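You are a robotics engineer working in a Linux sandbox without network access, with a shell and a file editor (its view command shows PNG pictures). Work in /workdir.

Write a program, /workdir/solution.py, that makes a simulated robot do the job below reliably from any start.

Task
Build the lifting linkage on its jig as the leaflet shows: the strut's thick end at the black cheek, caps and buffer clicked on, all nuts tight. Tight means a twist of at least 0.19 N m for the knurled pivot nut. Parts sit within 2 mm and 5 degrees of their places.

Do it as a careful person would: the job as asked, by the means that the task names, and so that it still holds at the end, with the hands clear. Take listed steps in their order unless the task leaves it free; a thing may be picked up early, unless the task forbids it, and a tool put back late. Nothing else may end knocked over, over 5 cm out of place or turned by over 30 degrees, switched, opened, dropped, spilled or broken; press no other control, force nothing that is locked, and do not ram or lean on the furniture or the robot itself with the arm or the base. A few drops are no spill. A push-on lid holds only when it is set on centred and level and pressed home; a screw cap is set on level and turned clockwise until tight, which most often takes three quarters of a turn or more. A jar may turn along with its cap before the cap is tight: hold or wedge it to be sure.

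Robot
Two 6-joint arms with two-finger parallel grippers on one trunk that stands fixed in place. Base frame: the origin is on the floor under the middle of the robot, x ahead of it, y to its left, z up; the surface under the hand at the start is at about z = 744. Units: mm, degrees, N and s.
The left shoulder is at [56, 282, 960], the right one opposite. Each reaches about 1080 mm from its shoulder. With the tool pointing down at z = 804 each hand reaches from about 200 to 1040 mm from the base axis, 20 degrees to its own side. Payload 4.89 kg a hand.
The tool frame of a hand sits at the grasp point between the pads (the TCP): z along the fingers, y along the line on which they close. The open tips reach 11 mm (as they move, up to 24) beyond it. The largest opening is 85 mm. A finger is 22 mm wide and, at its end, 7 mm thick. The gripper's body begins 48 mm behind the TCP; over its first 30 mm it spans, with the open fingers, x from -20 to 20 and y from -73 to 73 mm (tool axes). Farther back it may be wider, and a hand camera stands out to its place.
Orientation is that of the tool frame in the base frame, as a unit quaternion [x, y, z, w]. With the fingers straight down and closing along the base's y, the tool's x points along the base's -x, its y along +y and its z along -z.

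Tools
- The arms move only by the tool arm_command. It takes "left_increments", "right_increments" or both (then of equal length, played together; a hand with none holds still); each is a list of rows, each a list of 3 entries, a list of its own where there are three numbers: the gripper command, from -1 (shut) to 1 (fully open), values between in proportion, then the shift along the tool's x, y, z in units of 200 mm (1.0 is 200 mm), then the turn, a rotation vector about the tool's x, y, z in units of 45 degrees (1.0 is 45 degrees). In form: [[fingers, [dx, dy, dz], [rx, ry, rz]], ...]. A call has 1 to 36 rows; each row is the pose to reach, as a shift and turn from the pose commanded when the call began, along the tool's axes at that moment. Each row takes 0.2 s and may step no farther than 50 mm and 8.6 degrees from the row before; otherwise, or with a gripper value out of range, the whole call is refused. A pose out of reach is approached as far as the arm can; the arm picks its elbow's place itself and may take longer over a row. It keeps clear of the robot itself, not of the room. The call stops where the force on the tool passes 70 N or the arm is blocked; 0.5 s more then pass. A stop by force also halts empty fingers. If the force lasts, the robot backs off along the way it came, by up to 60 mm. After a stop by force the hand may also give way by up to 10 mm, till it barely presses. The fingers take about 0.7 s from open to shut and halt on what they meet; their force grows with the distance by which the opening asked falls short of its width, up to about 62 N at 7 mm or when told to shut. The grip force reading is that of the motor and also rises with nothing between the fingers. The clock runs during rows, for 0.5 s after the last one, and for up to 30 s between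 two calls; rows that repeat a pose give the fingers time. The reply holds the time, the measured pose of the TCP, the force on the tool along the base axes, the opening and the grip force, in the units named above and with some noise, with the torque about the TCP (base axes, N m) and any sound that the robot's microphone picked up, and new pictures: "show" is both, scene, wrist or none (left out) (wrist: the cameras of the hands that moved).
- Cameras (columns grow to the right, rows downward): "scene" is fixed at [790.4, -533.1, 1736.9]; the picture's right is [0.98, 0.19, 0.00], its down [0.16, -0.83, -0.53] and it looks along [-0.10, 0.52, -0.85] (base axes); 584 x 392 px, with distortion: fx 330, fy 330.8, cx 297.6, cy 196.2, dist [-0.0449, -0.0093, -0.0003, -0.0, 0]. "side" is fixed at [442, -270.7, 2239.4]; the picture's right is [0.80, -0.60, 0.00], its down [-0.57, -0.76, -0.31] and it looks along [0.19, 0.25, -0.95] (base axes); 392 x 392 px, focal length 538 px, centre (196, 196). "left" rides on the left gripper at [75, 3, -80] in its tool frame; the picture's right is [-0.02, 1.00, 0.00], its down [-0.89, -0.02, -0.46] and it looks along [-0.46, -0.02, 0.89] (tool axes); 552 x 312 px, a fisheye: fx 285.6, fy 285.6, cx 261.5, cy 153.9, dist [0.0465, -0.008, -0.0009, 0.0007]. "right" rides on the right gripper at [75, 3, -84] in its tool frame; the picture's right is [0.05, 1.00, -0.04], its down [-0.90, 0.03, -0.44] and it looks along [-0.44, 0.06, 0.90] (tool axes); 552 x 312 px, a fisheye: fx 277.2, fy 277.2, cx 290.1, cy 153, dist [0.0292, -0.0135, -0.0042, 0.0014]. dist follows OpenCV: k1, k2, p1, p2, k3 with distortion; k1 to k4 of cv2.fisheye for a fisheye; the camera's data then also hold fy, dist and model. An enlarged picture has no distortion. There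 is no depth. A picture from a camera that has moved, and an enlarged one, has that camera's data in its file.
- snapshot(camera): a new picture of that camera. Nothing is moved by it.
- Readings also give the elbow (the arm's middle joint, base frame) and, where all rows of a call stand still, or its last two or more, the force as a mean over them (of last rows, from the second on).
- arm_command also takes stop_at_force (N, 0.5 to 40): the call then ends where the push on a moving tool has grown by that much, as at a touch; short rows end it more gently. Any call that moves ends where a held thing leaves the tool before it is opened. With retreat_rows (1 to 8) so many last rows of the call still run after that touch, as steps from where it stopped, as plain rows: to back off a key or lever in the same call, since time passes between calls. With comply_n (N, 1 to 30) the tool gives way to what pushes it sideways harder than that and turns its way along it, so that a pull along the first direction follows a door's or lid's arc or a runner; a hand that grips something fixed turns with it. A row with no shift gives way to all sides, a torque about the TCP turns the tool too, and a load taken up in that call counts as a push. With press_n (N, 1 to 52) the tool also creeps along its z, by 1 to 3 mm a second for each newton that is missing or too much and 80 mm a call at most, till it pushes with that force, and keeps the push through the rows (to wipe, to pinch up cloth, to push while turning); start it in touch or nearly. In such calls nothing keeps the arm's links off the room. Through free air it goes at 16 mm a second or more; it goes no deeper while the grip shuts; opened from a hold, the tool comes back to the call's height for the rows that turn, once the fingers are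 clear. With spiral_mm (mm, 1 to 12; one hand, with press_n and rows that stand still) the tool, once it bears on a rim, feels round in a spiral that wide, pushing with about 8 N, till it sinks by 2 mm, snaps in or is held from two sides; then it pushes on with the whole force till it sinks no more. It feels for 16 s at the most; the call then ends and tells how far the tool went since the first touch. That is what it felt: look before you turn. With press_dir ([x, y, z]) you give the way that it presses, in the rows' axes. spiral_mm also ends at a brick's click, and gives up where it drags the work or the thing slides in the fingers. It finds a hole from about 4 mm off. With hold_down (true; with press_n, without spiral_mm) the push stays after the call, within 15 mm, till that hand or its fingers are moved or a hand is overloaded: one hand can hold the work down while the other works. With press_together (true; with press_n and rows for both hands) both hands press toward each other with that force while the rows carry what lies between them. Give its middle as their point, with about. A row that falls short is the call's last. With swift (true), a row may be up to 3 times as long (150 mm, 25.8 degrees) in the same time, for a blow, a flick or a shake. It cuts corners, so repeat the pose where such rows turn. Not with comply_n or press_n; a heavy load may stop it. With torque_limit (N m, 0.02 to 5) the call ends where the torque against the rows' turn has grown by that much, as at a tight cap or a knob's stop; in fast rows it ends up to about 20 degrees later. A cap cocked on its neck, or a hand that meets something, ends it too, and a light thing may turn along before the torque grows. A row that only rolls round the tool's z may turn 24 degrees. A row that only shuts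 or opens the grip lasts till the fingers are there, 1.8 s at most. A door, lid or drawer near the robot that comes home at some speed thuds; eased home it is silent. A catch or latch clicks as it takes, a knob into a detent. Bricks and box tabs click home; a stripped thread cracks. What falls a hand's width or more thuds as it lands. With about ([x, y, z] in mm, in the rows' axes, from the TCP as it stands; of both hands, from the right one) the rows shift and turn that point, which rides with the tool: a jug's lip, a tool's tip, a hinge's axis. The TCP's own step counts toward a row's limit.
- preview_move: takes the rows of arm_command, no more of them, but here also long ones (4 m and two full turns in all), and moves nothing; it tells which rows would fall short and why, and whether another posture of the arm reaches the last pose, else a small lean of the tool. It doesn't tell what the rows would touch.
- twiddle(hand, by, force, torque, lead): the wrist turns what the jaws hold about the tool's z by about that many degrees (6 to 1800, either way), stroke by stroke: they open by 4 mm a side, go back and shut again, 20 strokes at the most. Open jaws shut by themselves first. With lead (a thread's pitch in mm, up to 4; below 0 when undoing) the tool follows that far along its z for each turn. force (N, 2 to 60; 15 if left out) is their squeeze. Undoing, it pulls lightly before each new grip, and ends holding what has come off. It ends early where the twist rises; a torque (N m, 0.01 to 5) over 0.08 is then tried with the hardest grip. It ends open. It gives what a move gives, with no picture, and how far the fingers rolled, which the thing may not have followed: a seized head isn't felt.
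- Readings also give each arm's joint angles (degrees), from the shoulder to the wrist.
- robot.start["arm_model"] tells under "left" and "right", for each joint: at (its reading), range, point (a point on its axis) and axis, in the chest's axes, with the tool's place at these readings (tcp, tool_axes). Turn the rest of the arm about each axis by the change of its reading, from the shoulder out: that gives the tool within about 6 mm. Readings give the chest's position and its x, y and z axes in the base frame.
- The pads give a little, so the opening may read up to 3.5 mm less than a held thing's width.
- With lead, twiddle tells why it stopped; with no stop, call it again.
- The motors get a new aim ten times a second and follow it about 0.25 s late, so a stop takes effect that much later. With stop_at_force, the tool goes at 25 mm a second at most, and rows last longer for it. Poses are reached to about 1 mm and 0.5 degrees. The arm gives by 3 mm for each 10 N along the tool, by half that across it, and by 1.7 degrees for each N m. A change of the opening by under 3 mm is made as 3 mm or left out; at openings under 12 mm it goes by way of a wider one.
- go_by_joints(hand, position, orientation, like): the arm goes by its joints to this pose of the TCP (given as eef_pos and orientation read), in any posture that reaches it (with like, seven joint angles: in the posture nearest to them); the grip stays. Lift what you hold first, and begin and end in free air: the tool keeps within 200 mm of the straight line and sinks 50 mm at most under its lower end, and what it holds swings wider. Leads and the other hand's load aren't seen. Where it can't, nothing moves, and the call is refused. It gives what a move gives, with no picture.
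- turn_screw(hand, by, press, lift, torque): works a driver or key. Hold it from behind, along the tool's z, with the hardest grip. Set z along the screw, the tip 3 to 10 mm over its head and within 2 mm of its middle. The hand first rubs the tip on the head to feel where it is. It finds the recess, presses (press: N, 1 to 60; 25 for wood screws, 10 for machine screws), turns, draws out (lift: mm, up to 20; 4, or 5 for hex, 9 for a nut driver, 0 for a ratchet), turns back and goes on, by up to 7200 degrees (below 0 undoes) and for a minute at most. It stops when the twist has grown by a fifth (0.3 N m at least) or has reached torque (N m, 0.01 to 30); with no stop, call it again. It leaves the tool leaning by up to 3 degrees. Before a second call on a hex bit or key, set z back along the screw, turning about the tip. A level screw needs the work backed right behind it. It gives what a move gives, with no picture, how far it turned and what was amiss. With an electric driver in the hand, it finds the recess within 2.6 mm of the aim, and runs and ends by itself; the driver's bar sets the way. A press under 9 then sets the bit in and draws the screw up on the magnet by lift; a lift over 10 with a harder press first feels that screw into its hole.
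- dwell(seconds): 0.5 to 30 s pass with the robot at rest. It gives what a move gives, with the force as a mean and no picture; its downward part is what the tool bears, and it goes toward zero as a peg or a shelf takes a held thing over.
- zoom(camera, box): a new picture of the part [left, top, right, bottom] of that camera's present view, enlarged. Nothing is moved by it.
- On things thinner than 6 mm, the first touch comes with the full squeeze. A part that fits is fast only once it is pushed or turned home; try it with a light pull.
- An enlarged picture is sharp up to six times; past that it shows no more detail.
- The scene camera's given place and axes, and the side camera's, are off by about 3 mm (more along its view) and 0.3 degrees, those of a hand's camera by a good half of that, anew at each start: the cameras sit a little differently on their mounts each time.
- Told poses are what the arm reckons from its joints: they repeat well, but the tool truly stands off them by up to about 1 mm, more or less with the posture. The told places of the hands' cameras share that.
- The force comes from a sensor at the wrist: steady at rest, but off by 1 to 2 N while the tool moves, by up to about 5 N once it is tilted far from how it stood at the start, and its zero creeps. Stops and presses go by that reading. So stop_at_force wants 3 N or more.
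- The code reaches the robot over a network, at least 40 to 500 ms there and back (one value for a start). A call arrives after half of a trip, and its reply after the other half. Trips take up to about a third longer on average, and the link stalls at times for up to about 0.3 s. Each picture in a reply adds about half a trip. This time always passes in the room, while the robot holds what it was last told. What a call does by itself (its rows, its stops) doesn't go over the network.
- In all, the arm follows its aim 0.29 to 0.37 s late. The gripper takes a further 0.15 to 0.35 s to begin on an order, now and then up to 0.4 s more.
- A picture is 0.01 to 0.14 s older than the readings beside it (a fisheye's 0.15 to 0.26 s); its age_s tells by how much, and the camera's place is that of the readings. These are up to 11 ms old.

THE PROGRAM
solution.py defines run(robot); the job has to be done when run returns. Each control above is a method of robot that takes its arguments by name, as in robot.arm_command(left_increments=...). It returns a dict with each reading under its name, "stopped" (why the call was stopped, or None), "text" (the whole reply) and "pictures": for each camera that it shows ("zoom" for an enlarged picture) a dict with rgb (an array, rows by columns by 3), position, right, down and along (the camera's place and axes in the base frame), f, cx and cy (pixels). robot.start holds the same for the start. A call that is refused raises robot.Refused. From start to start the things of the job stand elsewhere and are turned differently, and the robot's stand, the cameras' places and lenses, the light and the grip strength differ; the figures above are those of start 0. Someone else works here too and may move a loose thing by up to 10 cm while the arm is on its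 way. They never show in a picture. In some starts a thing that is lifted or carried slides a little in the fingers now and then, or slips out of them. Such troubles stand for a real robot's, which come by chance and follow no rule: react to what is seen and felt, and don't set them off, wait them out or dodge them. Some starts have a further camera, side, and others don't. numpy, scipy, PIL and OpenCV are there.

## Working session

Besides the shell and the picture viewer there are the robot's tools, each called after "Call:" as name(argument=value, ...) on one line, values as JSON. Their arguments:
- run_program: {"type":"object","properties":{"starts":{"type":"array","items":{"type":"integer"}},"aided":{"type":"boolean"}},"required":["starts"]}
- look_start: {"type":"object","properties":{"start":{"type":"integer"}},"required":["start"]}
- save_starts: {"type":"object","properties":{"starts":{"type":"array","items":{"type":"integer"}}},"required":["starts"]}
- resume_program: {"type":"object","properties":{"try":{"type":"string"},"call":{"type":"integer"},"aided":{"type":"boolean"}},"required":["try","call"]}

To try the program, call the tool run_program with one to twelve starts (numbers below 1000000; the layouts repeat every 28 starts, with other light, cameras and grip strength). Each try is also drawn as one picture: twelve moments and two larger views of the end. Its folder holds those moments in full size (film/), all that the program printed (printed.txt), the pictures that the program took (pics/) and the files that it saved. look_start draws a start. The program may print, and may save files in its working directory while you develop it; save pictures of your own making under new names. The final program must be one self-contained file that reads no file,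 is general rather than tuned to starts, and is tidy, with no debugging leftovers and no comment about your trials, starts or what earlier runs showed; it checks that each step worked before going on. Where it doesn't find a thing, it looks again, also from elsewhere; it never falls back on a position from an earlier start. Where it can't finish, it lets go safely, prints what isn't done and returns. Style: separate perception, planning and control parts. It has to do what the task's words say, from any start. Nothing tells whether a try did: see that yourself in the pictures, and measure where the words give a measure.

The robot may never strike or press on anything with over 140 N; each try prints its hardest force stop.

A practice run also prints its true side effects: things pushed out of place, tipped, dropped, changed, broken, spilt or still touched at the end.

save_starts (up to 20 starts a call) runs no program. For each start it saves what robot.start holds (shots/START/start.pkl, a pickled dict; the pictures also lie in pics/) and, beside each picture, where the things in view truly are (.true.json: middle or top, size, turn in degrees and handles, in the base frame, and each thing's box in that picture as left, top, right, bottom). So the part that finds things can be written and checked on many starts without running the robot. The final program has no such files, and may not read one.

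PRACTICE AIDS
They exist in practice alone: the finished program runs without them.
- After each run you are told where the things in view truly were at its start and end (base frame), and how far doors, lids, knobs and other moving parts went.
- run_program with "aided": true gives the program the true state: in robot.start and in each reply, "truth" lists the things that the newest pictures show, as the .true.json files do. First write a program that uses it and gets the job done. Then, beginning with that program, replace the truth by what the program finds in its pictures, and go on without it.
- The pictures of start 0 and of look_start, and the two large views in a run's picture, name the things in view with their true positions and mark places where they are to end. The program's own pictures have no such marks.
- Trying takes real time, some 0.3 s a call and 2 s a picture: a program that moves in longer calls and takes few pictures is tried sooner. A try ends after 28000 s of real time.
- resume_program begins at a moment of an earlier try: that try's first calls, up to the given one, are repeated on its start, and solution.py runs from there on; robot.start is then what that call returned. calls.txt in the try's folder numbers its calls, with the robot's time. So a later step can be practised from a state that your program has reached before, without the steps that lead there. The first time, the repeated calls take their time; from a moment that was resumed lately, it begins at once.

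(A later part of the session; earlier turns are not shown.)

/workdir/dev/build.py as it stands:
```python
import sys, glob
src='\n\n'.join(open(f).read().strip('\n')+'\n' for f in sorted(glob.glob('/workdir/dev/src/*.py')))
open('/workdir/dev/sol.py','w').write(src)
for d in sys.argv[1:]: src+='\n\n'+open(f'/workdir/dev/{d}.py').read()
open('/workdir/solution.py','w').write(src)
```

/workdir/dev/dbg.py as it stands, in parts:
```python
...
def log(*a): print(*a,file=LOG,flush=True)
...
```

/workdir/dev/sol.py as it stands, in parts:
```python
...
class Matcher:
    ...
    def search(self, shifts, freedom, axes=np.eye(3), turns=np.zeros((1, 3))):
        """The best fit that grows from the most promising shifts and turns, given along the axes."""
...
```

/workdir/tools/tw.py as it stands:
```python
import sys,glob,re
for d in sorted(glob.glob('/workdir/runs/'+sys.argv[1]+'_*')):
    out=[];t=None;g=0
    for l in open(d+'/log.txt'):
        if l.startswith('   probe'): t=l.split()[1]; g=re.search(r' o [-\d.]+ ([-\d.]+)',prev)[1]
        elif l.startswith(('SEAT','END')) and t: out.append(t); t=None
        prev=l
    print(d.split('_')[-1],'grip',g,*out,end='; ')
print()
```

Call:
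run_program(starts=[57,60,62,63,64,65,66])

```text
start 57: the program ran to its end; ended at 1282 s after 637 calls; force stops 0; side effects: none; picture: runs/041_start57/film.png
truly, at the start (base frame, mm): pinned column cheek middle [714.0, 351.0, 763.0], turned -91.0 degrees; outer column cheek middle [856.0, -232.0, 750.0], turned 149.0 degrees; flanged bush middle [515.0, 6.0, 747.0], turned 33.0 degrees; flanged bush middle [613.0, 14.0, 747.0], turned 164.0 degrees; pinned head cheek middle [824.0, -162.0, 763.0], turned -66.0 degrees; outer head cheek middle [649.0, 448.0, 750.0], turned 82.0 degrees; flanged bush middle [491.0, -134.0, 747.0], turned 153.0 degrees; flanged bush middle [722.0, -341.0, 747.0], turned -104.0 degrees; gas strut middle [584.0, -171.0, 755.0], turned -74.0 degrees; linkage bar middle [430.0, 262.0, 746.0], turned -80.0 degrees; linkage bar middle [530.0, 223.0, 746.0], turned -87.0 degrees; eye cap middle [619.0, -123.0, 739.0], turned -89.0 degrees; knurled pivot nut middle [435.0, 486.0, 741.0], turned -74.0 degrees; knurled pivot nut middle [499.0, 507.0, 741.0], turned -75.0 degrees; eye cap middle [694.0, -252.0, 739.0], turned 117.0 degrees; knurled pivot nut middle [560.0, -391.0, 741.0], turned 135.0 degrees
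truly, at the end (base frame, mm): pinned column cheek middle [678.0, 237.0, 773.0], turned -81.0 degrees; outer column cheek middle [678.0, 237.0, 782.0], turned 99.0 degrees; flanged bush middle [719.0, 244.0, 765.0], turned 27.0 degrees; flanged bush middle [636.0, 230.0, 765.0], turned 144.0 degrees; pinned head cheek middle [724.0, -39.0, 773.0], turned -81.0 degrees; outer head cheek middle [724.0, -40.0, 782.0], turned 99.0 degrees; flanged bush middle [765.0, -33.0, 765.0], turned 147.0 degrees; flanged bush middle [682.0, -46.0, 765.0], turned -110.0 degrees; gas strut middle [701.0, 99.0, 764.0], turned -76.0 degrees; linkage bar middle [660.0, 92.0, 767.0], turned -81.0 degrees; linkage bar middle [743.0, 105.0, 767.0], turned -81.0 degrees; eye cap middle [671.0, 217.0, 773.0], turned -170.0 degrees; knurled pivot nut middle [636.0, 230.0, 792.0], turned -74.0 degrees; knurled pivot nut middle [719.0, 243.0, 792.0], turned -73.0 degrees; eye cap middle [731.0, -20.0, 773.0], turned 81.0 degrees; knurled pivot nut middle [682.0, -46.0, 792.0], turned 139.0 degrees

start 60: the program ran to its end; ended at 1306 s after 657 calls; force stops 0; side effects: none; picture: runs/041_start60/film.png
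truly, at the start (base frame, mm): pinned column cheek middle [922.0, 187.0, 770.0], turned -108.0 degrees; outer column cheek middle [661.0, -438.0, 758.0], turned -19.0 degrees; flanged bush middle [572.0, -70.0, 755.0], turned -84.0 degrees; flanged bush middle [543.0, -226.0, 755.0], turned 97.0 degrees; pinned head cheek middle [642.0, -299.0, 770.0], turned 74.0 degrees; outer head cheek middle [860.0, 331.0, 758.0], turned 137.0 degrees; flanged bush middle [553.0, -109.0, 755.0], turned -104.0 degrees; flanged bush middle [448.0, -419.0, 755.0], turned 60.0 degrees; gas strut middle [474.0, -195.0, 762.0], turned -106.0 degrees; linkage bar middle [570.0, 196.0, 753.0], turned -114.0 degrees; linkage bar middle [643.0, 137.0, 753.0], turned -98.0 degrees; eye cap middle [605.0, -127.0, 747.0], turned 164.0 degrees; knurled pivot nut middle [739.0, 326.0, 748.0], turned 169.0 degrees; knurled pivot nut middle [657.0, 461.0, 748.0], turned -4.0 degrees; eye cap middle [489.0, -385.0, 747.0], turned -166.0 degrees; knurled pivot nut middle [532.0, -304.0, 748.0], turned 66.0 degrees
truly, at the end (base frame, mm): pinned column cheek middle [760.0, 78.0, 780.0], turned -102.0 degrees; outer column cheek middle [760.0, 79.0, 789.0], turned -102.0 degrees; flanged bush middle [801.0, 70.0, 773.0], turned -126.0 degrees; flanged bush middle [745.0, -204.0, 773.0], turned 70.0 degrees; pinned head cheek middle [704.0, -196.0, 780.0], turned -102.0 degrees; outer head cheek middle [704.0, -196.0, 789.0], turned 78.0 degrees; flanged bush middle [719.0, 87.0, 773.0], turned -131.0 degrees; flanged bush middle [663.0, -187.0, 773.0], turned 49.0 degrees; gas strut middle [732.0, -59.0, 771.0], turned -97.0 degrees; linkage bar middle [773.0, -67.0, 774.0], turned -102.0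 degrees; linkage bar middle [691.0, -50.0, 774.0], turned -102.0 degrees; eye cap middle [747.0, 63.0, 780.0], turned 92.0 degrees; knurled pivot nut middle [802.0, 70.0, 799.0], turned 161.0 degrees; knurled pivot nut middle [719.0, 87.0, 799.0], turned -16.0 degrees; eye cap middle [717.0, -180.0, 780.0], turned -178.0 degrees; knurled pivot nut middle [745.0, -205.0, 799.0], turned 58.0 degrees

start 62: the program ran to its end; ended at 1303 s after 697 calls; force stops 0; side effects: none; picture: runs/041_start62/film.png
truly, at the start (base frame, mm): pinned column cheek middle [890.0, 132.0, 775.0], turned 87.0 degrees; outer column cheek middle [935.0, 239.0, 762.0], turned 16.0 degrees; flanged bush middle [631.0, -420.0, 760.0], turned -55.0 degrees; flanged bush middle [720.0, -365.0, 760.0], turned -142.0 degrees; pinned head cheek middle [803.0, -431.0, 775.0], turned 58.0 degrees; outer head cheek middle [746.0, -543.0, 762.0], turned -22.0 degrees; flanged bush middle [594.0, -121.0, 760.0], turned -61.0 degrees; flanged bush middle [695.0, -108.0, 760.0], turned 99.0 degrees; gas strut middle [583.0, -306.0, 767.0], turned -117.0 degrees; linkage bar middle [675.0, 54.0, 758.0], turned -107.0 degrees; linkage bar middle [743.0, 92.0, 758.0], turned -108.0 degrees; eye cap middle [795.0, 395.0, 752.0], turned 95.0 degrees; knurled pivot nut middle [670.0, -293.0, 753.0], turned -88.0 degrees; knurled pivot nut middle [747.0, 314.0, 753.0], turned -86.0 degrees; eye cap middle [630.0, -354.0, 752.0], turned -79.0 degrees; knurled pivot nut middle [544.0, -484.0, 753.0], turned -147.0 degrees
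truly, at the end (base frame, mm): pinned column cheek middle [877.0, 8.0, 785.0], turned -104.0 degrees; outer column cheek middle [877.0, 9.0, 794.0], turned 75.0 degrees; flanged bush middle [767.0, -253.0, 778.0], turned -39.0 degrees; flanged bush middle [849.0, -274.0, 778.0], turned -171.0 degrees; pinned head cheek middle [808.0, -263.0, 785.0], turned -104.0 degrees; outer head cheek middle [808.0, -263.0, 794.0], turned -105.0 degrees; flanged bush middle [836.0, 18.0, 778.0], turned -105.0 degrees; flanged bush middle [917.0, -2.0, 778.0], turned 116.0 degrees; gas strut middle [843.0, -127.0, 776.0], turned -99.0 degrees; linkage bar middle [883.0, -138.0, 779.0], turned -104.0 degrees; linkage bar middle [802.0, -117.0, 779.0], turned -104.0 degrees; eye cap middle [822.0, -248.0, 785.0], turned 65.0 degrees; knurled pivot nut middle [836.0, 19.0, 804.0], turned -99.0 degrees; knurled pivot nut middle [917.0, -2.0, 804.0], turned -120.0 degrees; eye cap middle [863.0, -7.0, 785.0], turned -3.0 degrees; knurled pivot nut middle [768.0, -253.0, 804.0], turned -153.0 degrees

start 63: the program ran to its end; ended at 1295 s after 670 calls; force stops 0; side effects: none; picture: runs/041_start63/film.png
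truly, at the start (base frame, mm): pinned column cheek middle [911.0, -341.0, 773.0], turned -95.0 degrees; outer column cheek middle [923.0, 311.0, 761.0], turned 36.0 degrees; flanged bush middle [810.0, 160.0, 758.0], turned 64.0 degrees; flanged bush middle [728.0, -79.0, 758.0], turned -93.0 degrees; pinned head cheek middle [919.0, 190.0, 773.0], turned 74.0 degrees; outer head cheek middle [901.0, -462.0, 761.0], turned 95.0 degrees; flanged bush middle [729.0, -151.0, 758.0], turned 40.0 degrees; flanged bush middle [755.0, -346.0, 758.0], turned 146.0 degrees; gas strut middle [646.0, -229.0, 765.0], turned -95.0 degrees; linkage bar middle [656.0, 134.0, 756.0], turned -101.0 degrees; linkage bar middle [740.0, 127.0, 756.0], turned -98.0 degrees; eye cap middle [666.0, 337.0, 750.0], turned 25.0 degrees; knurled pivot nut middle [731.0, -236.0, 751.0], turned 109.0 degrees; knurled pivot nut middle [924.0, 431.0, 751.0], turned -32.0 degrees; eye cap middle [723.0, -280.0, 750.0], turned -11.0 degrees; knurled pivot nut middle [606.0, -426.0, 751.0], turned -3.0 degrees
truly, at the end (base frame, mm): pinned column cheek middle [871.0, 64.0, 783.0], turned -94.0 degrees; outer column cheek middle [871.0, 64.0, 792.0], turned 86.0 degrees; flanged bush middle [913.0, 61.0, 776.0], turned 60.0 degrees; flanged bush middle [829.0, 66.0, 776.0], turned -96.0 degrees; pinned head cheek middle [853.0, -216.0, 783.0], turned -94.0 degrees; outer head cheek middle [852.0, -216.0, 792.0], turned 86.0 degrees; flanged bush middle [895.0, -218.0, 776.0], turned 21.0 degrees; flanged bush middle [811.0, -213.0, 776.0], turned 143.0 degrees; gas strut middle [861.0, -76.0, 774.0], turned -89.0 degrees; linkage bar middle [820.0, -73.0, 777.0], turned -94.0 degrees;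 linkage bar middle [904.0, -78.0, 777.0], turned -94.0 degrees; eye cap middle [859.0, 46.0, 783.0], turned -39.0 degrees; knurled pivot nut middle [829.0, 67.0, 802.0], turned 129.0 degrees; knurled pivot nut middle [913.0, 61.0, 802.0], turned -55.0 degrees; eye cap middle [864.0, -198.0, 783.0], turned -75.0 degrees; knurled pivot nut middle [894.0, -218.0, 802.0], turned -13.0 degrees

start 64: the program ran to its end; ended at 1443 s after 701 calls; force stops 0; side effects: none; picture: runs/041_start64/film.png
truly, at the start (base frame, mm): pinned column cheek middle [830.0, 144.0, 759.0], turned -74.0 degrees; outer column cheek middle [758.0, -541.0, 748.0], turned -135.0 degrees; flanged bush middle [629.0, -526.0, 744.0], turned -21.0 degrees; flanged bush middle [693.0, -375.0, 744.0], turned -112.0 degrees; pinned head cheek middle [907.0, -383.0, 759.0], turned 50.0 degrees; outer head cheek middle [864.0, 225.0, 748.0], turned -10.0 degrees; flanged bush middle [657.0, -136.0, 744.0], turned 167.0 degrees; flanged bush middle [611.0, -400.0, 744.0], turned 76.0 degrees; gas strut middle [599.0, -222.0, 748.0], turned -32.0 degrees; linkage bar middle [590.0, 53.0, 742.0], turned -102.0 degrees; linkage bar middle [675.0, 72.0, 742.0], turned -95.0 degrees; eye cap middle [517.0, -471.0, 736.0], turned 44.0 degrees; knurled pivot nut middle [638.0, 293.0, 737.0], turned -146.0 degrees; knurled pivot nut middle [807.0, 358.0, 737.0], turned -60.0 degrees; eye cap middle [746.0, -377.0, 736.0], turned 19.0 degrees; knurled pivot nut middle [591.0, -327.0, 737.0], turned -111.0 degrees
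truly, at the end (base frame, mm): pinned column cheek middle [811.0, -14.0, 769.0], turned -103.0 degrees; outer column cheek middle [811.0, -14.0, 779.0], turned -103.0 degrees; flanged bush middle [707.0, -277.0, 762.0], turned -19.0 degrees; flanged bush middle [770.0, -5.0, 762.0], turned -171.0 degrees; pinned head cheek middle [748.0, -287.0, 769.0], turned -103.0 degrees; outer head cheek middle [748.0, -287.0, 779.0], turned -103.0 degrees; flanged bush middle [852.0, -23.0, 762.0], turned 170.0 degrees; flanged bush middle [789.0, -296.0, 762.0], turned 48.0 degrees; gas strut middle [780.0, -150.0, 760.0], turned -98.0 degrees; linkage bar middle [821.0, -160.0, 763.0], turned -103.0 degrees; linkage bar middle [739.0, -141.0, 763.0], turned -103.0 degrees; eye cap middle [762.0, -272.0, 769.0], turned 0.0 degrees; knurled pivot nut middle [770.0, -4.0, 789.0], turned -149.0 degrees; knurled pivot nut middle [707.0, -277.0, 789.0], turned -113.0 degrees; eye cap middle [797.0, -29.0, 769.0], turned -129.0 degrees; knurled pivot nut middle [852.0, -24.0, 789.0], turned -114.0 degrees

start 65: the program ran to its end; ended at 1371 s after 690 calls; force stops 0; side effects: none; picture: runs/041_start65/film.png
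truly, at the start (base frame, mm): pinned column cheek middle [768.0, 204.0, 765.0], turned 86.0 degrees; outer column cheek middle [829.0, 296.0, 752.0], turned -86.0 degrees; flanged bush middle [660.0, -148.0, 749.0], turned -152.0 degrees; flanged bush middle [643.0, -202.0, 749.0], turned 159.0 degrees; pinned head cheek middle [856.0, -330.0, 765.0], turned -85.0 degrees; outer head cheek middle [800.0, -489.0, 752.0], turned -6.0 degrees; flanged bush middle [546.0, -395.0, 749.0], turned -16.0 degrees; flanged bush middle [574.0, -549.0, 749.0], turned 54.0 degrees; gas strut middle [594.0, -239.0, 756.0], turned -94.0 degrees; linkage bar middle [574.0, 159.0, 747.0], turned -91.0 degrees; linkage bar middle [643.0, 76.0, 747.0], turned -94.0 degrees; eye cap middle [702.0, -415.0, 741.0], turned -95.0 degrees; knurled pivot nut middle [652.0, 304.0, 742.0], turned 21.0 degrees; knurled pivot nut middle [681.0, 369.0, 742.0], turned 123.0 degrees; eye cap middle [666.0, -364.0, 741.0], turned 58.0 degrees; knurled pivot nut middle [792.0, -393.0, 742.0], turned 3.0 degrees
truly, at the end (base frame, mm): pinned column cheek middle [811.0, 52.0, 775.0], turned -92.0 degrees; outer column cheek middle [812.0, 52.0, 784.0], turned -93.0 degrees; flanged bush middle [854.0, 51.0, 767.0], turned -169.0 degrees; flanged bush middle [770.0, 54.0, 767.0], turned 142.0 degrees; pinned head cheek middle [801.0, -227.0, 775.0], turned -92.0 degrees; outer head cheek middle [800.0, -227.0, 784.0], turned -92.0 degrees; flanged bush middle [843.0, -229.0, 767.0], turned -34.0 degrees; flanged bush middle [759.0, -226.0, 767.0], turned 52.0 degrees; gas strut middle [806.0, -87.0, 765.0], turned -87.0 degrees; linkage bar middle [765.0, -86.0, 768.0], turned -92.0 degrees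; linkage bar middle [849.0, -89.0, 769.0], turned -92.0 degrees; eye cap middle [812.0, -210.0, 775.0], turned -116.0 degrees; knurled pivot nut middle [853.0, 51.0, 794.0], turned -1.0 degrees; knurled pivot nut middle [770.0, 54.0, 794.0], turned 114.0 degrees; eye cap middle [801.0, 35.0, 775.0], turned -4.0 degrees; knurled pivot nut middle [843.0, -229.0, 794.0], turned -7.0 degrees

start 66: the program ran to its end; ended at 1241 s after 639 calls; force stops 1, the hardest at 70 N; side effects: none; picture: runs/041_start66/film.png
truly, at the start (base frame, mm): pinned column cheek middle [907.0, -43.0, 776.0], turned 105.0 degrees; outer column cheek middle [971.0, -199.0, 763.0], turned -124.0 degrees; flanged bush middle [580.0, -65.0, 760.0], turned -161.0 degrees; flanged bush middle [665.0, 91.0, 760.0], turned -104.0 degrees; pinned head cheek middle [761.0, 468.0, 776.0], turned 70.0 degrees; outer head cheek middle [778.0, 609.0, 763.0], turned 131.0 degrees; flanged bush middle [668.0, -228.0, 760.0], turned 16.0 degrees; flanged bush middle [619.0, 155.0, 760.0], turned 178.0 degrees; gas strut middle [624.0, 5.0, 762.0], turned -156.0 degrees; linkage bar middle [544.0, 300.0, 759.0], turned -79.0 degrees; linkage bar middle [641.0, 360.0, 759.0], turned -98.0 degrees; eye cap middle [745.0, -45.0, 752.0], turned 38.0 degrees; knurled pivot nut middle [553.0, 642.0, 754.0], turned -88.0 degrees; knurled pivot nut middle [610.0, 618.0, 754.0], turned 177.0 degrees; eye cap middle [809.0, -10.0, 752.0], turned -178.0 degrees; knurled pivot nut middle [788.0, -119.0, 754.0], turned -76.0 degrees
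truly, at the end (base frame, mm): pinned column cheek middle [771.0, 344.0, 786.0], turned -80.0 degrees; outer column cheek middle [771.0, 345.0, 795.0], turned -80.0 degrees; flanged bush middle [861.0, 76.0, 778.0], turned -166.0 degrees; flanged bush middle [729.0, 337.0, 778.0], turned -109.0 degrees; pinned head cheek middle [819.0, 69.0, 786.0], turned -80.0 degrees; outer head cheek middle [820.0, 69.0, 795.0], turned 100.0 degrees; flanged bush middle [778.0, 61.0, 778.0], turned 11.0 degrees; flanged bush middle [812.0, 352.0, 778.0], turned 172.0 degrees; gas strut middle [795.0, 206.0, 777.0], turned -75.0 degrees; linkage bar middle [755.0, 199.0, 780.0], turned -80.0 degrees; linkage bar middle [837.0, 214.0, 780.0], turned 100.0 degrees; eye cap middle [764.0, 325.0, 786.0], turned -56.0 degrees; knurled pivot nut middle [729.0, 337.0, 805.0], turned -101.0 degrees; knurled pivot nut middle [812.0, 352.0, 805.0], turned 179.0 degrees; eye cap middle [826.0, 88.0, 786.0], turned -123.0 degrees; knurled pivot nut middle [861.0, 76.0, 805.0], turned -72.0 degrees
```

```bash
cd /workdir; python3 tools/sum.py 041 | cut -c1-700; python3 tools/tw.py 041; cat runs/041_*/printed.txt
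```

```text
041_start57 0:T'the fingers met something',); 0:IF4 0.66 n1289 t0 z-1.1; 11:slid F155 0.79>0.67 [-0. 0.25 0. ] [-0. 0.17 -0.25]; 11:pushed [ 1.42 -0.08] False; 12:slid F162 0.64>0.53 [ 0.38 0.87 -1.12] [-0.05 0.25 0.1 ]; 12:slid F164 0.74>0.58 [ 0.56 0.24 -1.13] [-0.03 0.67 0.28]; END real 2207 cpu 77 mem 493
041_start60 0:moved; 0:IF2 0.73 n1287 t0 z-0.7; 10:pushed [2.99 0.82] False; 11:pushed [1.49 0.02] False; END real 2140 cpu 81 mem 513
041_start62 0:cost22; 4:stop(eye,17); 5:cost24; 6:cost14; 6:moved; 6:IF94 0.78 n562 t0 z-0.2; 6:cost14; END real 2415 cpu 78 mem 493
041_start63 0:moved; 0:IF2 0.71 n1286 t0 z-0.1; 1:stop(pinned,24); 4:slid F74 0.79>0.69 [-1.61 -0.27 2.33] [ 0.09 -1. -0. ]; 4:slid F76 0.81>0.73 [-1.49 -0.02 2.18] [ 0.08 -1.27 -0. ]; END real 2660 cpu 80 mem 493
041_start64 1:stop(gas,1); 11:SLIP; 11:IF166 0.77 n1246 t1 z-0.4; 11:cost23; 11:slid F173 0.92>0.76 [-0. 0.66 -0. ] [-0. -0.01 -0. ]; 13:stop(outer,15); END real 2816 cpu 98 mem 509
041_start65 1:slid F20 0.64>0.36 [-2.54 -0. 0.48] [ 0.21 11.59 0.11]; 1:slid F22 0.39>0.27 [-9.17 -0.12 -3.38] [-0.13 13.5 -0.07]; 1:T'the pinned head cheek has turned in the fingers',); 1:slid F24 0.43>0.28 [-2.61 -0.14 8.5 ] [ 0.06 18.4 0.17]; 1:T'the pinned head cheek has turned in the fingers',); 1:IF25 0.71 n1120 t0 z-0.3; 5:moved; 5:IF80 0.63 n351 t1 z-0.1; 10:pushed [ 1.39 -0.07] False; 11:slid F166 0.78>0.67 [-0. -0. 0.] [-0.01 -0.1 -0.04]; 11:pushed [1.79 0.03] False; END real 2612 cpu 82 mem 492
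041_start66 0:cost19; 1:slid F22 0.68>0.21 [-0.09 0.04 4.03] [ 0.46 -0.44 -0.57]; 5:slid F76 0.85>0.73 [-0.33 0.05 1.71] [0.09 0.07 0. ]; 7:slid F98 0.83>0.65 [-0.8 -0.76 1.33] [-0.16 -2.05 -0. ]; 8:slid F111 0.86>0.77 [-0.56 0.2 0.96] [-0.06 -2.04 0. ]; 10:pushed [ 1.56 -0.14] False; 11:#346 | stopped in row 9 (left hand): the force on the tool passed its limit at 70 N (the readings are from after th; 11:pushed [ 1.56 -0.04] False; 12:stop(outer,20); END real 2465 cpu 73 mem 483
start57 grip 80.1 0.55 0.46 0.82 0.50; start60 grip 51.8 0.60 0.63 0.68 0.43; start62 grip 78.1 0.39 0.34 0.75 0.31; start63 grip 64.0 0.30 0.36 0.36 0.34; start64 grip 87.6 0.33 0.32 0.33 0.60; start65 grip 41.9 0.32 0.32 0.46 0.35; start66 grip 43.4 0.46 0.40 0.39 0.52; 
```

```bash
cd /workdir && grep -B8 -A8 "^  #346 " runs/041_start66/log.txt | sed 's/ stops so far: \([0-9]\).*at [0-9]* N/ S\1/' | cut -c1-230; echo; grep -B8 -A1 "met something" runs/041_start57/log.txt | cut -c1-250; ls runs/041_start57 runs/041_start57/film; ls tools
```

```text
  #338 arm l rows 9 {'stop_at_force': 6.0} t 564.5 r4 p [738.3, 311.1, 829.3] F [-0.3, 0.3, 0.3] M [-0.09, -0.03, -0.01] o 0.0 35.6 stopped in row 8 (left hand): the force on the tool changed by as much as was asked; the commanded
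  #339 arm l rows 13 {'press_n': 52.0, 'press_dir': [0.14, 0.0, 0.99]} t 567.8 r15 p [738.5, 311.5, 821.0] F [-11.1, 0.0, 48.0] M [0.19, 0.59, -0.01] o 0.0 33.7 
  #340 arm l rows 8 {'press_n': 52.0, 'press_dir': [0.13, -0.01, 0.99]} t 570.1 r11 p [738.3, 311.7, 816.6] F [-11.7, 3.2, 50.3] M [0.09, 0.57, -0.03] o 0.0 34.1 
  #341 arm l rows 6 {'press_n': 52.0, 'press_dir': [0.13, -0.01, 0.99]} t 572.0 r9 p [738.4, 311.7, 816.4] F [-12.2, 2.8, 51.9] M [0.13, 0.59, -0.05] o 0.0 34.0 
  #342 arm l rows 4 {'press_n': 2.0, 'press_dir': [0.13, -0.01, 0.99]} t 573.5 r8 p [738.3, 311.9, 816.8] F [-0.2, 1.1, 3.3] M [-0.15, -0.01, -0.01] o 0.0 35.4 
  #343 arm l rows 5  t 575.2 r3 p [738.3, 311.8, 860.5] F [-0.1, 0.4, -0.7] M [-0.07, -0.04, -0.02] o 0.0 35.8 
  #344 arm l rows 10  t 578.0 r2 p [770.0, 87.5, 850.0] F [-0.4, 0.1, -1.0] M [-0.01, -0.04, 0.0] o 0.0 35.3 
  #345 arm l rows 9 {'stop_at_force': 6.0} t 580.2 r4 p [770.4, 88.4, 827.8] F [-0.4, -0.2, 0.5] M [0.0, -0.01, 0.03] o 0.0 35.4 stopped in row 8 (left hand): the force on the tool changed by as much as was asked; the commanded po
  #346 arm l rows 12 {'press_n': 52.0, 'press_dir': [-0.14, 0.0, 0.99]} t 582.5 r11 p [771.2, 87.5, 815.2] F [-1.8, 0.9, 2.5] M [-0.02, -0.04, 0.01] o 0.0 35.7 S1 (the readings are from after the stop); the commanded pose is now t
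  #347 arm l rows 4 {'press_n': 2.0, 'press_dir': [-0.13, 0.0, 0.99]} t 584.0 r7 p [771.2, 87.5, 815.2] F [-0.9, 0.6, 2.0] M [-0.05, -0.03, 0.03] o 0.0 35.2 S1
  #348 arm l rows 5  t 585.6 r3 p [771.3, 87.5, 859.0] F [0.0, 0.0, -1.2] M [0.01, 0.01, 0.0] o 0.0 35.6 S1
   pushed [ 1.56 -0.04] False
  #349 arm l rows 10  t 588.5 r2 p [738.8, 311.4, 849.6] F [0.1, 0.7, -0.4] M [-0.12, -0.01, -0.02] o 0.0 35.4 S1
  #350 arm l rows 9 {'stop_at_force': 6.0} t 591.2 r4 p [737.7, 311.4, 816.0] F [-0.6, 0.4, 0.4] M [-0.08, -0.09, 0.0] o 0.0 35.2 S1 | stopped in row 9 (left hand): the force on the tool changed by as much as was asked; the comman
  #351 arm l rows 6 {'press_n': 52.0, 'press_dir': [0.14, -0.0, 0.99]} t 593.1 r9 p [737.9, 311.7, 814.9] F [-13.3, 2.2, 52.0] M [0.25, 0.5, -0.03] o 0.0 34.1 S1
  #352 arm l rows 4 {'press_n': 2.0, 'press_dir': [0.13, -0.01, 0.99]} t 594.6 r9 p [737.9, 311.9, 815.2] F [-0.8, 0.6, 3.2] M [-0.1, -0.06, -0.01] o 0.0 35.7 S1
  #353 arm l rows 5  t 596.3 r4 p [738.0, 311.9, 859.2] F [-0.4, 0.4, -0.9] M [-0.09, -0.08, -0.02] o 0.0 35.7 S1

 LEG left pinned column cheek last cost 4.6 w 56 [715. 351. 735.] [ 0.  0. -1.] -> [678.9 237.1 744.7] [-0. -0.  9.]
  #60 arm l rows 15  t 150.9 r3 p [702.8, 353.6, 819.9] F [-0.1, 0.0, 0.5] M [0.0, -0.01, -0.01] o 63.7 0.0 
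   F0 locate sup 0.67 n 430 [-0.67 -0.5  -0.41] [-0.1  -0.18  0.05]
   F1 locate sup 0.67 n 419 [ 0.01 -0.   -0.01] [-0. -0.  0.]
  #62 arm l rows 5  t 153.1 r1 p [702.1, 350.7, 777.7] F [0.2, 0.2, 0.4] M [-0.04, 0.03, -0.01] o 63.7 0.0 
   F2 locate sup 0.67 n 799 [ 0.14  0.01 -0.2 ] [ 0.05 -0.07  0.01]
   F3 locate sup 0.67 n 370 [ 0.07 -0.01 -0.11] [0. 0. 0.]
  #64 arm l rows 6 {'stop_at_force': 6.0} t 155.9 r2 p [702.1, 350.7, 756.7] F [-0.2, 0.3, 0.6] M [-0.02, -0.03, 0.0] o 63.7 0.0 stopped in row 6 (left hand): the force on the tool changed by as much as was asked; the commanded pose now lies on the r
TROUBLE Trouble ('the fingers met something',)
  #65 arm l rows 11  t 158.9 r2 p [623.3, 281.0, 1034.5] F [-0.8, -0.2, -0.4] M [0.03, -0.11, -0.03] o 85.3 0.1 
runs/041_start57:
calls.txt
film
film.png
fits.pkl
log.txt
pics
pics.pkl
printed.txt
scene070.pkl
solution.py
state00.pkl
state01.pkl
state02.pkl
state03.pkl
state04.pkl
state05.pkl
state06.pkl
state07.pkl
state08.pkl
state09.pkl
state10.pkl
state11.pkl
state12.pkl
state13.pkl
state14.pkl
state15.pkl
state16.pkl
state17.pkl

runs/041_start57/film:
00_0s.png
01_33s.png
02_77s.png
03_156s.png
04_225s.png
05_318s.png
06_441s.png
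07_609s.png
08_840s.png
09_980s.png
10_1149s.png
11_1282s.png
lg.py
mont.py
ortho.py
showp.py
sum.py
sup.py
truth.py
tw.py
```

```bash
cd /workdir && python3 - <<'EOF'
import glob,re
for d in sorted(glob.glob('runs/*/log.txt')):
    cur=-1
    for l in open(d):
        if l.startswith('SEAT'):
            try: cur=int(l.split()[1])
            except: cur=l[5:20]
        m=re.search(r'passed its limit at (\d+) N',l)
        if m and l.startswith('  #'): print(d.split('/')[1],cur,m[1],re.search(r"\{'(\w+': [\d.]+)|$",l)[1],re.search(r' o ([\d.]+)',l)[1])
EOF
```

```text
021_start10 5 85 press_n': 52.0 18.9
027_start32 5 89 press_n': 52.0 18.9
031_start43 10 70 press_n': 52.0 0.0
036_start57 5 115 press_n': 52.0 18.7
036_start61 5 77 press_n': 52.0 18.9
041_start66 11 70 press_n': 52.0 0.0
```

```bash
cd /workdir && python3 - <<'EOF'
import glob,re
# bar presses: sinks per call
for d in sorted(glob.glob('runs/04[1]*/log.txt')+glob.glob('runs/036*/log.txt')):
    cur=-1; out=[]; z=None
    for l in open(d):
        if l.startswith('SEAT'): cur=int(l.split()[1]); out.append('|') if cur==11 else 0
        m=re.search(r' p \[[-\d.]+, [-\d.]+, ([\d.]+)\] F \[.*?, .*?, (.*?)\].* o ([\d.]+)',l)
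        if m:
            if cur in (10,11) and "'press_n': 52" in l: out.append('%s%.0f'%('H' if float(m[3])>10 else 'p',z-float(m[1])))
            z=float(m[1])
        elif cur in (10,11) and 'gap' in l and out[-1:]!=['(%.0f)'%float(l.split()[1])] and float(l.split()[1])<24: out.append('(%.0f)'%float(l.split()[1]))
    print(d.split('/')[1],' '.join(out))
EOF
```

```text
036_start34 (17) H18 (-0) p0 p1 | (17) H21 (-4) p0 p0
036_start47 (17) H17 (-0) | (18) H17 (0)
036_start56 (18) H18 (0) p1 p0 | (17) H17 (-0)
036_start57 (19) H6 H0 (13) p13 p0 p12 |
036_start58 (20) H2 H0 (17) p11 p1 p3 p0 p10 p6 p2 p0 | (19) H4 H0 (15) p8 p1 p2 p0 p13 p3 p0
036_start59 (13) H4 H0 (9) p10 p0 p12 | (19) H5 H0 (14) p11 p0 p16 p2 p1
036_start61 (19) H18 (0) | (18) H18 H0 (1) p0 p0
041_start57 (18) H7 H2 H3 H1 (5) p7 p6 | (15) H3 H0 (12) p15 p0 p12
041_start60 (21) H4 H0 (17) p12 p1 p1 p0 p10 p6 p2 p0 | (15) H2 H0 (13) p13 p0 p12 p1
041_start62 (18) H16 H1 (1) p0 p4 | (18) H18 (-0)
041_start63 (18) H19 (-1) p0 p0 | (17) H17 (0)
041_start64 (15) H15 (-0) | (18) H18 (-0)
041_start65 (18) H19 (-1) p15 p0 p14 | (20) H20 (0) p12 p0 p15 p2 p0
041_start66 (20) H3 H0 (17) p15 p0 p14 p1 p0 | (20) H4 H0 (17) p8 p4 p0 p13 p1 p0
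```

```bash
cd /workdir && cp -r dev/src dev/src_v041 && python3 dev/build.py dbg drop
```

```text
(no output)
```

Call:
run_program(starts=[67,68,69,70,71,72,73])

```text
start 67: the program ran to its end; ended at 2044 s after 1004 calls; force stops 0; side effects: none; picture: runs/042_start67/film.png
truly, at the start (base frame, mm): pinned column cheek middle [699.0, 359.0, 772.0], turned -65.0 degrees; outer column cheek middle [713.0, 477.0, 759.0], turned -68.0 degrees; flanged bush middle [842.0, -290.0, 756.0], turned 46.0 degrees; flanged bush middle [984.0, -70.0, 756.0], turned 64.0 degrees; pinned head cheek middle [834.0, -182.0, 772.0], turned -80.0 degrees; outer head cheek middle [936.0, -262.0, 759.0], turned 75.0 degrees; flanged bush middle [562.0, 43.0, 756.0], turned -66.0 degrees; flanged bush middle [682.0, -312.0, 756.0], turned -177.0 degrees; gas strut middle [603.0, -131.0, 763.0], turned -74.0 degrees; linkage bar middle [548.0, 292.0, 754.0], turned 99.0 degrees; linkage bar middle [666.0, 105.0, 754.0], turned -67.0 degrees; eye cap middle [840.0, -342.0, 748.0], turned 45.0 degrees; knurled pivot nut middle [617.0, 602.0, 749.0], turned 14.0 degrees; knurled pivot nut middle [689.0, -87.0, 749.0], turned -174.0 degrees; eye cap middle [747.0, -133.0, 748.0], turned 13.0 degrees; knurled pivot nut middle [756.0, -302.0, 749.0], turned -112.0 degrees
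truly, at the end (base frame, mm): pinned column cheek middle [769.0, 237.0, 782.0], turned -77.0 degrees; outer column cheek middle [769.0, 237.0, 791.0], turned -77.0 degrees; flanged bush middle [728.0, 228.0, 774.0], turned 57.0 degrees; flanged bush middle [789.0, -45.0, 774.0], turned 104.0 degrees; pinned head cheek middle [830.0, -36.0, 782.0], turned -77.0 degrees; outer head cheek middle [830.0, -36.0, 791.0], turned 103.0 degrees; flanged bush middle [871.0, -27.0, 774.0], turned -155.0 degrees; flanged bush middle [810.0, 247.0, 774.0], turned -134.0 degrees; gas strut middle [799.0, 101.0, 772.0], turned -73.0 degrees; linkage bar middle [841.0, 110.0, 775.0], turned 103.0 degrees; linkage bar middle [759.0, 92.0, 775.0], turned -77.0 degrees; eye cap middle [763.0, 218.0, 781.0], turned 102.0 degrees; knurled pivot nut middle [789.0, -45.0, 810.0], turned 11.0 degrees; knurled pivot nut middle [728.0, 228.0, 810.0], turned 172.0 degrees; eye cap middle [836.0, -16.0, 781.0], turned -2.0 degrees; knurled pivot nut middle [871.0, -27.0, 810.0], turned -145.0 degrees

start 68: the program ran to its end; ended at 1993 s after 1044 calls; force stops 0; side effects: lk bush4 on the floor; picture: runs/042_start68/film.png
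truly, at the start (base frame, mm): pinned column cheek middle [752.0, 194.0, 767.0], turned -117.0 degrees; outer column cheek middle [771.0, 279.0, 755.0], turned 173.0 degrees; flanged bush middle [549.0, -161.0, 751.0], turned -13.0 degrees; flanged bush middle [514.0, -315.0, 751.0], turned 31.0 degrees; pinned head cheek middle [698.0, -366.0, 767.0], turned -89.0 degrees; outer head cheek middle [635.0, -503.0, 755.0], turned -3.0 degrees; flanged bush middle [883.0, -261.0, 751.0], turned -90.0 degrees; flanged bush middle [510.0, -226.0, 751.0], turned -66.0 degrees; gas strut middle [438.0, -223.0, 753.0], turned -87.0 degrees; linkage bar middle [543.0, 103.0, 750.0], turned -100.0 degrees; linkage bar middle [631.0, 165.0, 750.0], turned -104.0 degrees; eye cap middle [566.0, 342.0, 743.0], turned 110.0 degrees; knurled pivot nut middle [601.0, 384.0, 745.0], turned 132.0 degrees; knurled pivot nut middle [631.0, -295.0, 745.0], turned -65.0 degrees; eye cap middle [559.0, -317.0, 743.0], turned 175.0 degrees; knurled pivot nut middle [421.0, -406.0, 745.0], turned -177.0 degrees
truly, at the end (base frame, mm): pinned column cheek middle [741.0, 51.0, 777.0], turned -100.0 degrees; outer column cheek middle [741.0, 51.0, 785.0], turned 80.0 degrees; flanged bush middle [783.0, 43.0, 769.0], turned -25.0 degrees; flanged bush middle [653.0, -218.0, 769.0], turned 42.0 degrees; pinned head cheek middle [694.0, -226.0, 777.0], turned -100.0 degrees; outer head cheek middle [695.0, -226.0, 786.0], turned -100.0 degrees; flanged bush middle [736.0, -233.0, 769.0], turned -110.0 degrees; flanged bush middle [507.0, -38.0, 10.0], turned 4.0 degrees; gas strut middle [718.0, -88.0, 768.0], turned -95.0 degrees; linkage bar middle [679.0, -81.0, 769.0], turned 80.0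 degrees; linkage bar middle [760.0, -95.0, 771.0], turned -100.0 degrees; eye cap middle [707.0, -210.0, 777.0], turned -130.0 degrees; knurled pivot nut middle [783.0, 43.0, 805.0], turned -123.0 degrees; knurled pivot nut middle [653.0, -219.0, 805.0], turned -150.0 degrees; eye cap middle [728.0, 34.0, 777.0], turned 90.0 degrees; knurled pivot nut middle [736.0, -233.0, 805.0], turned -179.0 degrees

start 69: the program ran to its end; ended at 1841 s after 1014 calls; force stops 0; side effects: none; picture: runs/042_start69/film.png
truly, at the start (base frame, mm): pinned column cheek middle [830.0, 66.0, 766.0], turned 57.0 degrees; outer column cheek middle [888.0, 184.0, 754.0], turned 70.0 degrees; flanged bush middle [635.0, -202.0, 750.0], turned 83.0 degrees; flanged bush middle [638.0, -155.0, 750.0], turned 6.0 degrees; pinned head cheek middle [681.0, -487.0, 766.0], turned 83.0 degrees; outer head cheek middle [712.0, -600.0, 754.0], turned -139.0 degrees; flanged bush middle [557.0, -226.0, 750.0], turned -11.0 degrees; flanged bush middle [561.0, -535.0, 750.0], turned 38.0 degrees; gas strut middle [473.0, -251.0, 747.0], turned 75.0 degrees; linkage bar middle [592.0, 39.0, 749.0], turned -91.0 degrees; linkage bar middle [661.0, 31.0, 749.0], turned -96.0 degrees; eye cap middle [652.0, -664.0, 742.0], turned 126.0 degrees; knurled pivot nut middle [651.0, 270.0, 744.0], turned 171.0 degrees; knurled pivot nut middle [779.0, 259.0, 744.0], turned -111.0 degrees; eye cap middle [501.0, -483.0, 742.0], turned 29.0 degrees; knurled pivot nut middle [457.0, -616.0, 744.0], turned -111.0 degrees
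truly, at the end (base frame, mm): pinned column cheek middle [779.0, -69.0, 776.0], turned -102.0 degrees; outer column cheek middle [779.0, -69.0, 785.0], turned 78.0 degrees; flanged bush middle [820.0, -78.0, 768.0], turned 86.0 degrees; flanged bush middle [678.0, -334.0, 768.0], turned -88.0 degrees; pinned head cheek middle [719.0, -342.0, 776.0], turned -102.0 degrees; outer head cheek middle [719.0, -342.0, 785.0], turned -103.0 degrees; flanged bush middle [738.0, -60.0, 768.0], turned -48.0 degrees; flanged bush middle [760.0, -351.0, 768.0], turned 10.0 degrees; gas strut middle [749.0, -206.0, 767.0], turned -98.0 degrees; linkage bar middle [708.0, -197.0, 770.0], turned -102.0 degrees; linkage bar middle [790.0, -215.0, 770.0], turned -102.0 degrees; eye cap middle [732.0, -327.0, 776.0], turned 90.0 degrees; knurled pivot nut middle [678.0, -333.0, 804.0], turned 170.0 degrees; knurled pivot nut middle [738.0, -60.0, 804.0], turned -107.0 degrees; eye cap middle [765.0, -85.0, 776.0], turned -105.0 degrees; knurled pivot nut middle [760.0, -351.0, 804.0], turned 180.0 degrees

start 70: the program ran to its end; ended at 1330 s after 692 calls; force stops 0; side effects: none; picture: runs/042_start70/film.png
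truly, at the start (base frame, mm): pinned column cheek middle [977.0, -45.0, 763.0], turned 111.0 degrees; outer column cheek middle [785.0, 497.0, 750.0], turned -77.0 degrees; flanged bush middle [641.0, 171.0, 747.0], turned 113.0 degrees; flanged bush middle [680.0, 85.0, 747.0], turned -3.0 degrees; pinned head cheek middle [786.0, 418.0, 763.0], turned -94.0 degrees; outer head cheek middle [882.0, -185.0, 750.0], turned -96.0 degrees; flanged bush middle [540.0, -25.0, 747.0], turned 64.0 degrees; flanged bush middle [714.0, -211.0, 747.0], turned 3.0 degrees; gas strut middle [603.0, -55.0, 754.0], turned -95.0 degrees; linkage bar middle [517.0, 287.0, 745.0], turned -77.0 degrees; linkage bar middle [607.0, 342.0, 745.0], turned -90.0 degrees; eye cap middle [740.0, -272.0, 739.0], turned 72.0 degrees; knurled pivot nut middle [715.0, -108.0, 740.0], turned 80.0 degrees; knurled pivot nut middle [764.0, -88.0, 740.0], turned -90.0 degrees; eye cap middle [445.0, 526.0, 739.0], turned -25.0 degrees; knurled pivot nut middle [469.0, 581.0, 740.0], turned 19.0 degrees
truly, at the end (base frame, mm): pinned column cheek middle [753.0, 283.0, 773.0], turned -79.0 degrees; outer column cheek middle [785.0, 497.0, 750.0], turned -77.0 degrees; flanged bush middle [848.0, 16.0, 765.0], turned -61.0 degrees; flanged bush middle [794.0, 292.0, 765.0], turned -22.0 degrees; pinned head cheek middle [806.0, 8.0, 773.0], turned -79.0 degrees; outer head cheek middle [882.0, -185.0, 750.0], turned -96.0 degrees; flanged bush middle [567.0, 639.0, 747.0], turned 11.0 degrees; flanged bush middle [712.0, 276.0, 765.0], turned 28.0 degrees; gas strut middle [780.0, 146.0, 763.0], turned -74.0 degrees; linkage bar middle [517.0, 287.0, 745.0], turned -77.0 degrees; linkage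 bar middle [606.0, 342.0, 745.0], turned -91.0 degrees; eye cap middle [813.0, 27.0, 773.0], turned 150.0 degrees; knurled pivot nut middle [715.0, -108.0, 740.0], turned 80.0 degrees; knurled pivot nut middle [764.0, -88.0, 740.0], turned -90.0 degrees; eye cap middle [747.0, 264.0, 773.0], turned -102.0 degrees; knurled pivot nut middle [469.0, 581.0, 740.0], turned 19.0 degrees
Stopped: no more overviews: is found. Not done: flanged bush on the front head pin, linkage bar on the rear bushes, linkage bar on the front bushes, outer column cheek on its pins, outer head cheek on its pins, knurled pivot nut on the rear column pin, knurled pivot nut on the front column pin, knurled pivot nut on the rear head pin, knurled pivot nut on the front head pin.

start 71: the program ran to its end; ended at 1819 s after 939 calls; force stops 0; side effects: none; picture: runs/042_start71/film.png
truly, at the start (base frame, mm): pinned column cheek middle [830.0, 10.0, 771.0], turned -91.0 degrees; outer column cheek middle [785.0, 156.0, 759.0], turned -43.0 degrees; flanged bush middle [544.0, -525.0, 756.0], turned 153.0 degrees; flanged bush middle [642.0, -301.0, 756.0], turned -93.0 degrees; pinned head cheek middle [730.0, -482.0, 771.0], turned -107.0 degrees; outer head cheek middle [752.0, -608.0, 759.0], turned -40.0 degrees; flanged bush middle [658.0, -551.0, 756.0], turned -21.0 degrees; flanged bush middle [485.0, -514.0, 756.0], turned 163.0 degrees; gas strut middle [552.0, -356.0, 763.0], turned -94.0 degrees; linkage bar middle [636.0, 55.0, 754.0], turned -99.0 degrees; linkage bar middle [690.0, -74.0, 754.0], turned -110.0 degrees; eye cap middle [499.0, -631.0, 748.0], turned -75.0 degrees; knurled pivot nut middle [766.0, 276.0, 749.0], turned 160.0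 degrees; knurled pivot nut middle [905.0, 150.0, 749.0], turned 98.0 degrees; eye cap middle [588.0, -521.0, 748.0], turned -30.0 degrees; knurled pivot nut middle [630.0, -426.0, 749.0], turned 159.0 degrees
truly, at the end (base frame, mm): pinned column cheek middle [814.0, -97.0, 781.0], turned -100.0 degrees; outer column cheek middle [814.0, -97.0, 790.0], turned -100.0 degrees; flanged bush middle [725.0, -366.0, 774.0], turned 134.0 degrees; flanged bush middle [855.0, -104.0, 774.0], turned -110.0 degrees; pinned head cheek middle [766.0, -373.0, 781.0], turned -100.0 degrees; outer head cheek middle [766.0, -373.0, 790.0], turned -100.0 degrees; flanged bush middle [773.0, -90.0, 774.0], turned -39.0 degrees; flanged bush middle [807.0, -381.0, 774.0], turned 138.0 degrees; gas strut middle [790.0, -235.0, 772.0], turned -95.0 degrees; linkage bar middle [749.0, -228.0, 775.0], turned -100.0 degrees; linkage bar middle [832.0, -242.0, 775.0], turned -100.0 degrees; eye cap middle [801.0, -113.0, 781.0], turned -160.0 degrees; knurled pivot nut middle [773.0, -90.0, 809.0], turned 165.0 degrees; knurled pivot nut middle [725.0, -366.0, 809.0], turned 103.0 degrees; eye cap middle [779.0, -357.0, 781.0], turned 118.0 degrees; knurled pivot nut middle [856.0, -104.0, 809.0], turned -170.0 degrees

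start 72: the program ran to its end; ended at 1330 s after 755 calls; force stops 0; side effects: none; picture: runs/042_start72/film.png
truly, at the start (base frame, mm): pinned column cheek middle [812.0, 227.0, 762.0], turned 104.0 degrees; outer column cheek middle [914.0, -419.0, 749.0], turned -29.0 degrees; flanged bush middle [752.0, -72.0, 747.0], turned -86.0 degrees; flanged bush middle [729.0, -189.0, 747.0], turned 43.0 degrees; pinned head cheek middle [970.0, -282.0, 762.0], turned -124.0 degrees; outer head cheek middle [841.0, 380.0, 749.0], turned -72.0 degrees; flanged bush middle [723.0, -274.0, 747.0], turned -49.0 degrees; flanged bush middle [724.0, -518.0, 747.0], turned 150.0 degrees; gas strut middle [652.0, -195.0, 754.0], turned -88.0 degrees; linkage bar middle [602.0, 126.0, 745.0], turned -86.0 degrees; linkage bar middle [686.0, 181.0, 745.0], turned -80.0 degrees; eye cap middle [691.0, -427.0, 739.0], turned -144.0 degrees; knurled pivot nut middle [685.0, 426.0, 740.0], turned -127.0 degrees; knurled pivot nut middle [729.0, 326.0, 740.0], turned 24.0 degrees; eye cap middle [872.0, -343.0, 739.0], turned 163.0 degrees; knurled pivot nut middle [814.0, -371.0, 740.0], turned -117.0 degrees
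truly, at the end (base frame, mm): pinned column cheek middle [845.0, 117.0, 772.0], turned -87.0 degrees; outer column cheek middle [846.0, 117.0, 781.0], turned -87.0 degrees; flanged bush middle [887.0, 119.0, 765.0], turned -83.0 degrees; flanged bush middle [804.0, 115.0, 765.0], turned 21.0 degrees; pinned head cheek middle [860.0, -162.0, 772.0], turned -87.0 degrees; outer head cheek middle [860.0, -162.0, 781.0], turned -87.0 degrees; flanged bush middle [902.0, -161.0, 765.0], turned -31.0 degrees; flanged bush middle [818.0, -165.0, 765.0], turned 153.0 degrees; gas strut middle [852.0, -23.0, 763.0], turned -82.0 degrees; linkage bar middle [811.0, -25.0, 766.0], turned -87.0 degrees; linkage bar middle [895.0, -21.0, 766.0], turned -87.0 degrees; eye cap middle [836.0, 99.0, 772.0], turned 159.0 degrees; knurled pivot nut middle [803.0, 115.0, 800.0], turned -117.0 degrees; knurled pivot nut middle [887.0, 119.0, 800.0], turned 30.0 degrees; eye cap middle [869.0, -144.0, 772.0], turned 53.0 degrees; knurled pivot nut middle [818.0, -164.0, 800.0], turned -119.0 degrees

start 73: the program ran to its end; ended at 1753 s after 901 calls; force stops 0; side effects: none; picture: runs/042_start73/film.png
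truly, at the start (base frame, mm): pinned column cheek middle [897.0, -406.0, 774.0], turned -86.0 degrees; outer column cheek middle [721.0, 265.0, 763.0], turned -46.0 degrees; flanged bush middle [700.0, 118.0, 759.0], turned 106.0 degrees; flanged bush middle [788.0, -441.0, 759.0], turned 94.0 degrees; pinned head cheek middle [803.0, 165.0, 774.0], turned 91.0 degrees; outer head cheek middle [790.0, -532.0, 763.0], turned 48.0 degrees; flanged bush middle [474.0, -329.0, 759.0], turned 134.0 degrees; flanged bush middle [463.0, -387.0, 759.0], turned -61.0 degrees; gas strut middle [528.0, -276.0, 760.0], turned -100.0 degrees; linkage bar middle [529.0, 85.0, 757.0], turned 95.0 degrees; linkage bar middle [624.0, 5.0, 757.0], turned 94.0 degrees; eye cap middle [522.0, 306.0, 751.0], turned 45.0 degrees; knurled pivot nut middle [596.0, -328.0, 752.0], turned -68.0 degrees; knurled pivot nut middle [633.0, -298.0, 752.0], turned -162.0 degrees; eye cap middle [621.0, 355.0, 751.0], turned -97.0 degrees; knurled pivot nut middle [494.0, -525.0, 752.0], turned -32.0 degrees
truly, at the end (base frame, mm): pinned column cheek middle [750.0, 23.0, 784.0], turned -92.0 degrees; outer column cheek middle [750.0, 23.0, 793.0], turned -92.0 degrees; flanged bush middle [792.0, 21.0, 777.0], turned 99.0 degrees; flanged bush middle [780.0, -259.0, 777.0], turned 51.0 degrees; pinned head cheek middle [738.0, -257.0, 784.0], turned -92.0 degrees; outer head cheek middle [738.0, -256.0, 793.0], turned 88.0 degrees; flanged bush middle [708.0, 25.0, 777.0], turned 66.0 degrees; flanged bush middle [696.0, -255.0, 777.0], turned -106.0 degrees; gas strut middle [744.0, -117.0, 775.0], turned -88.0 degrees; linkage bar middle [703.0, -115.0, 778.0], turned -92.0 degrees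; linkage bar middle [786.0, -119.0, 778.0], turned -92.0 degrees; eye cap middle [749.0, -239.0, 784.0], turned -127.0 degrees; knurled pivot nut middle [792.0, 21.0, 812.0], turned -90.0 degrees; knurled pivot nut middle [753.0, -335.0, 760.0], turned -162.0 degrees; eye cap middle [739.0, 6.0, 784.0], turned -175.0 degrees; knurled pivot nut middle [780.0, -259.0, 812.0], turned -35.0 degrees
```

```bash
cd /workdir; for d in runs/042_*; do echo $d drops $(grep -c INJECT $d/log.txt) $(grep GIVEUP $d/log.txt) $(grep -E "Error|^END" $d/log.txt); done; cat runs/042_*/printed.txt | cut -c1-200
```

```text
runs/042_start67 drops 14 END real 2002 cpu 244 mem 515
runs/042_start68 drops 15 END real 2173 cpu 321 mem 505
runs/042_start69 drops 14 END real 1922 cpu 298 mem 551
runs/042_start70 drops 6 GIVEUP flanged bush on the front head pin END real 1349 cpu 188 mem 513
runs/042_start71 drops 12 END real 1999 cpu 211 mem 507
runs/042_start72 drops 9 END real 1458 cpu 144 mem 514
runs/042_start73 drops 14 GIVEUP knurled pivot nut on the front head pin END real 1872 cpu 241 mem 512
Stopped: no more overviews: is found. Not done: flanged bush on the front head pin, linkage bar on the rear bushes, linkage bar on the front bushes, outer column cheek on its pins, outer head cheek on
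```

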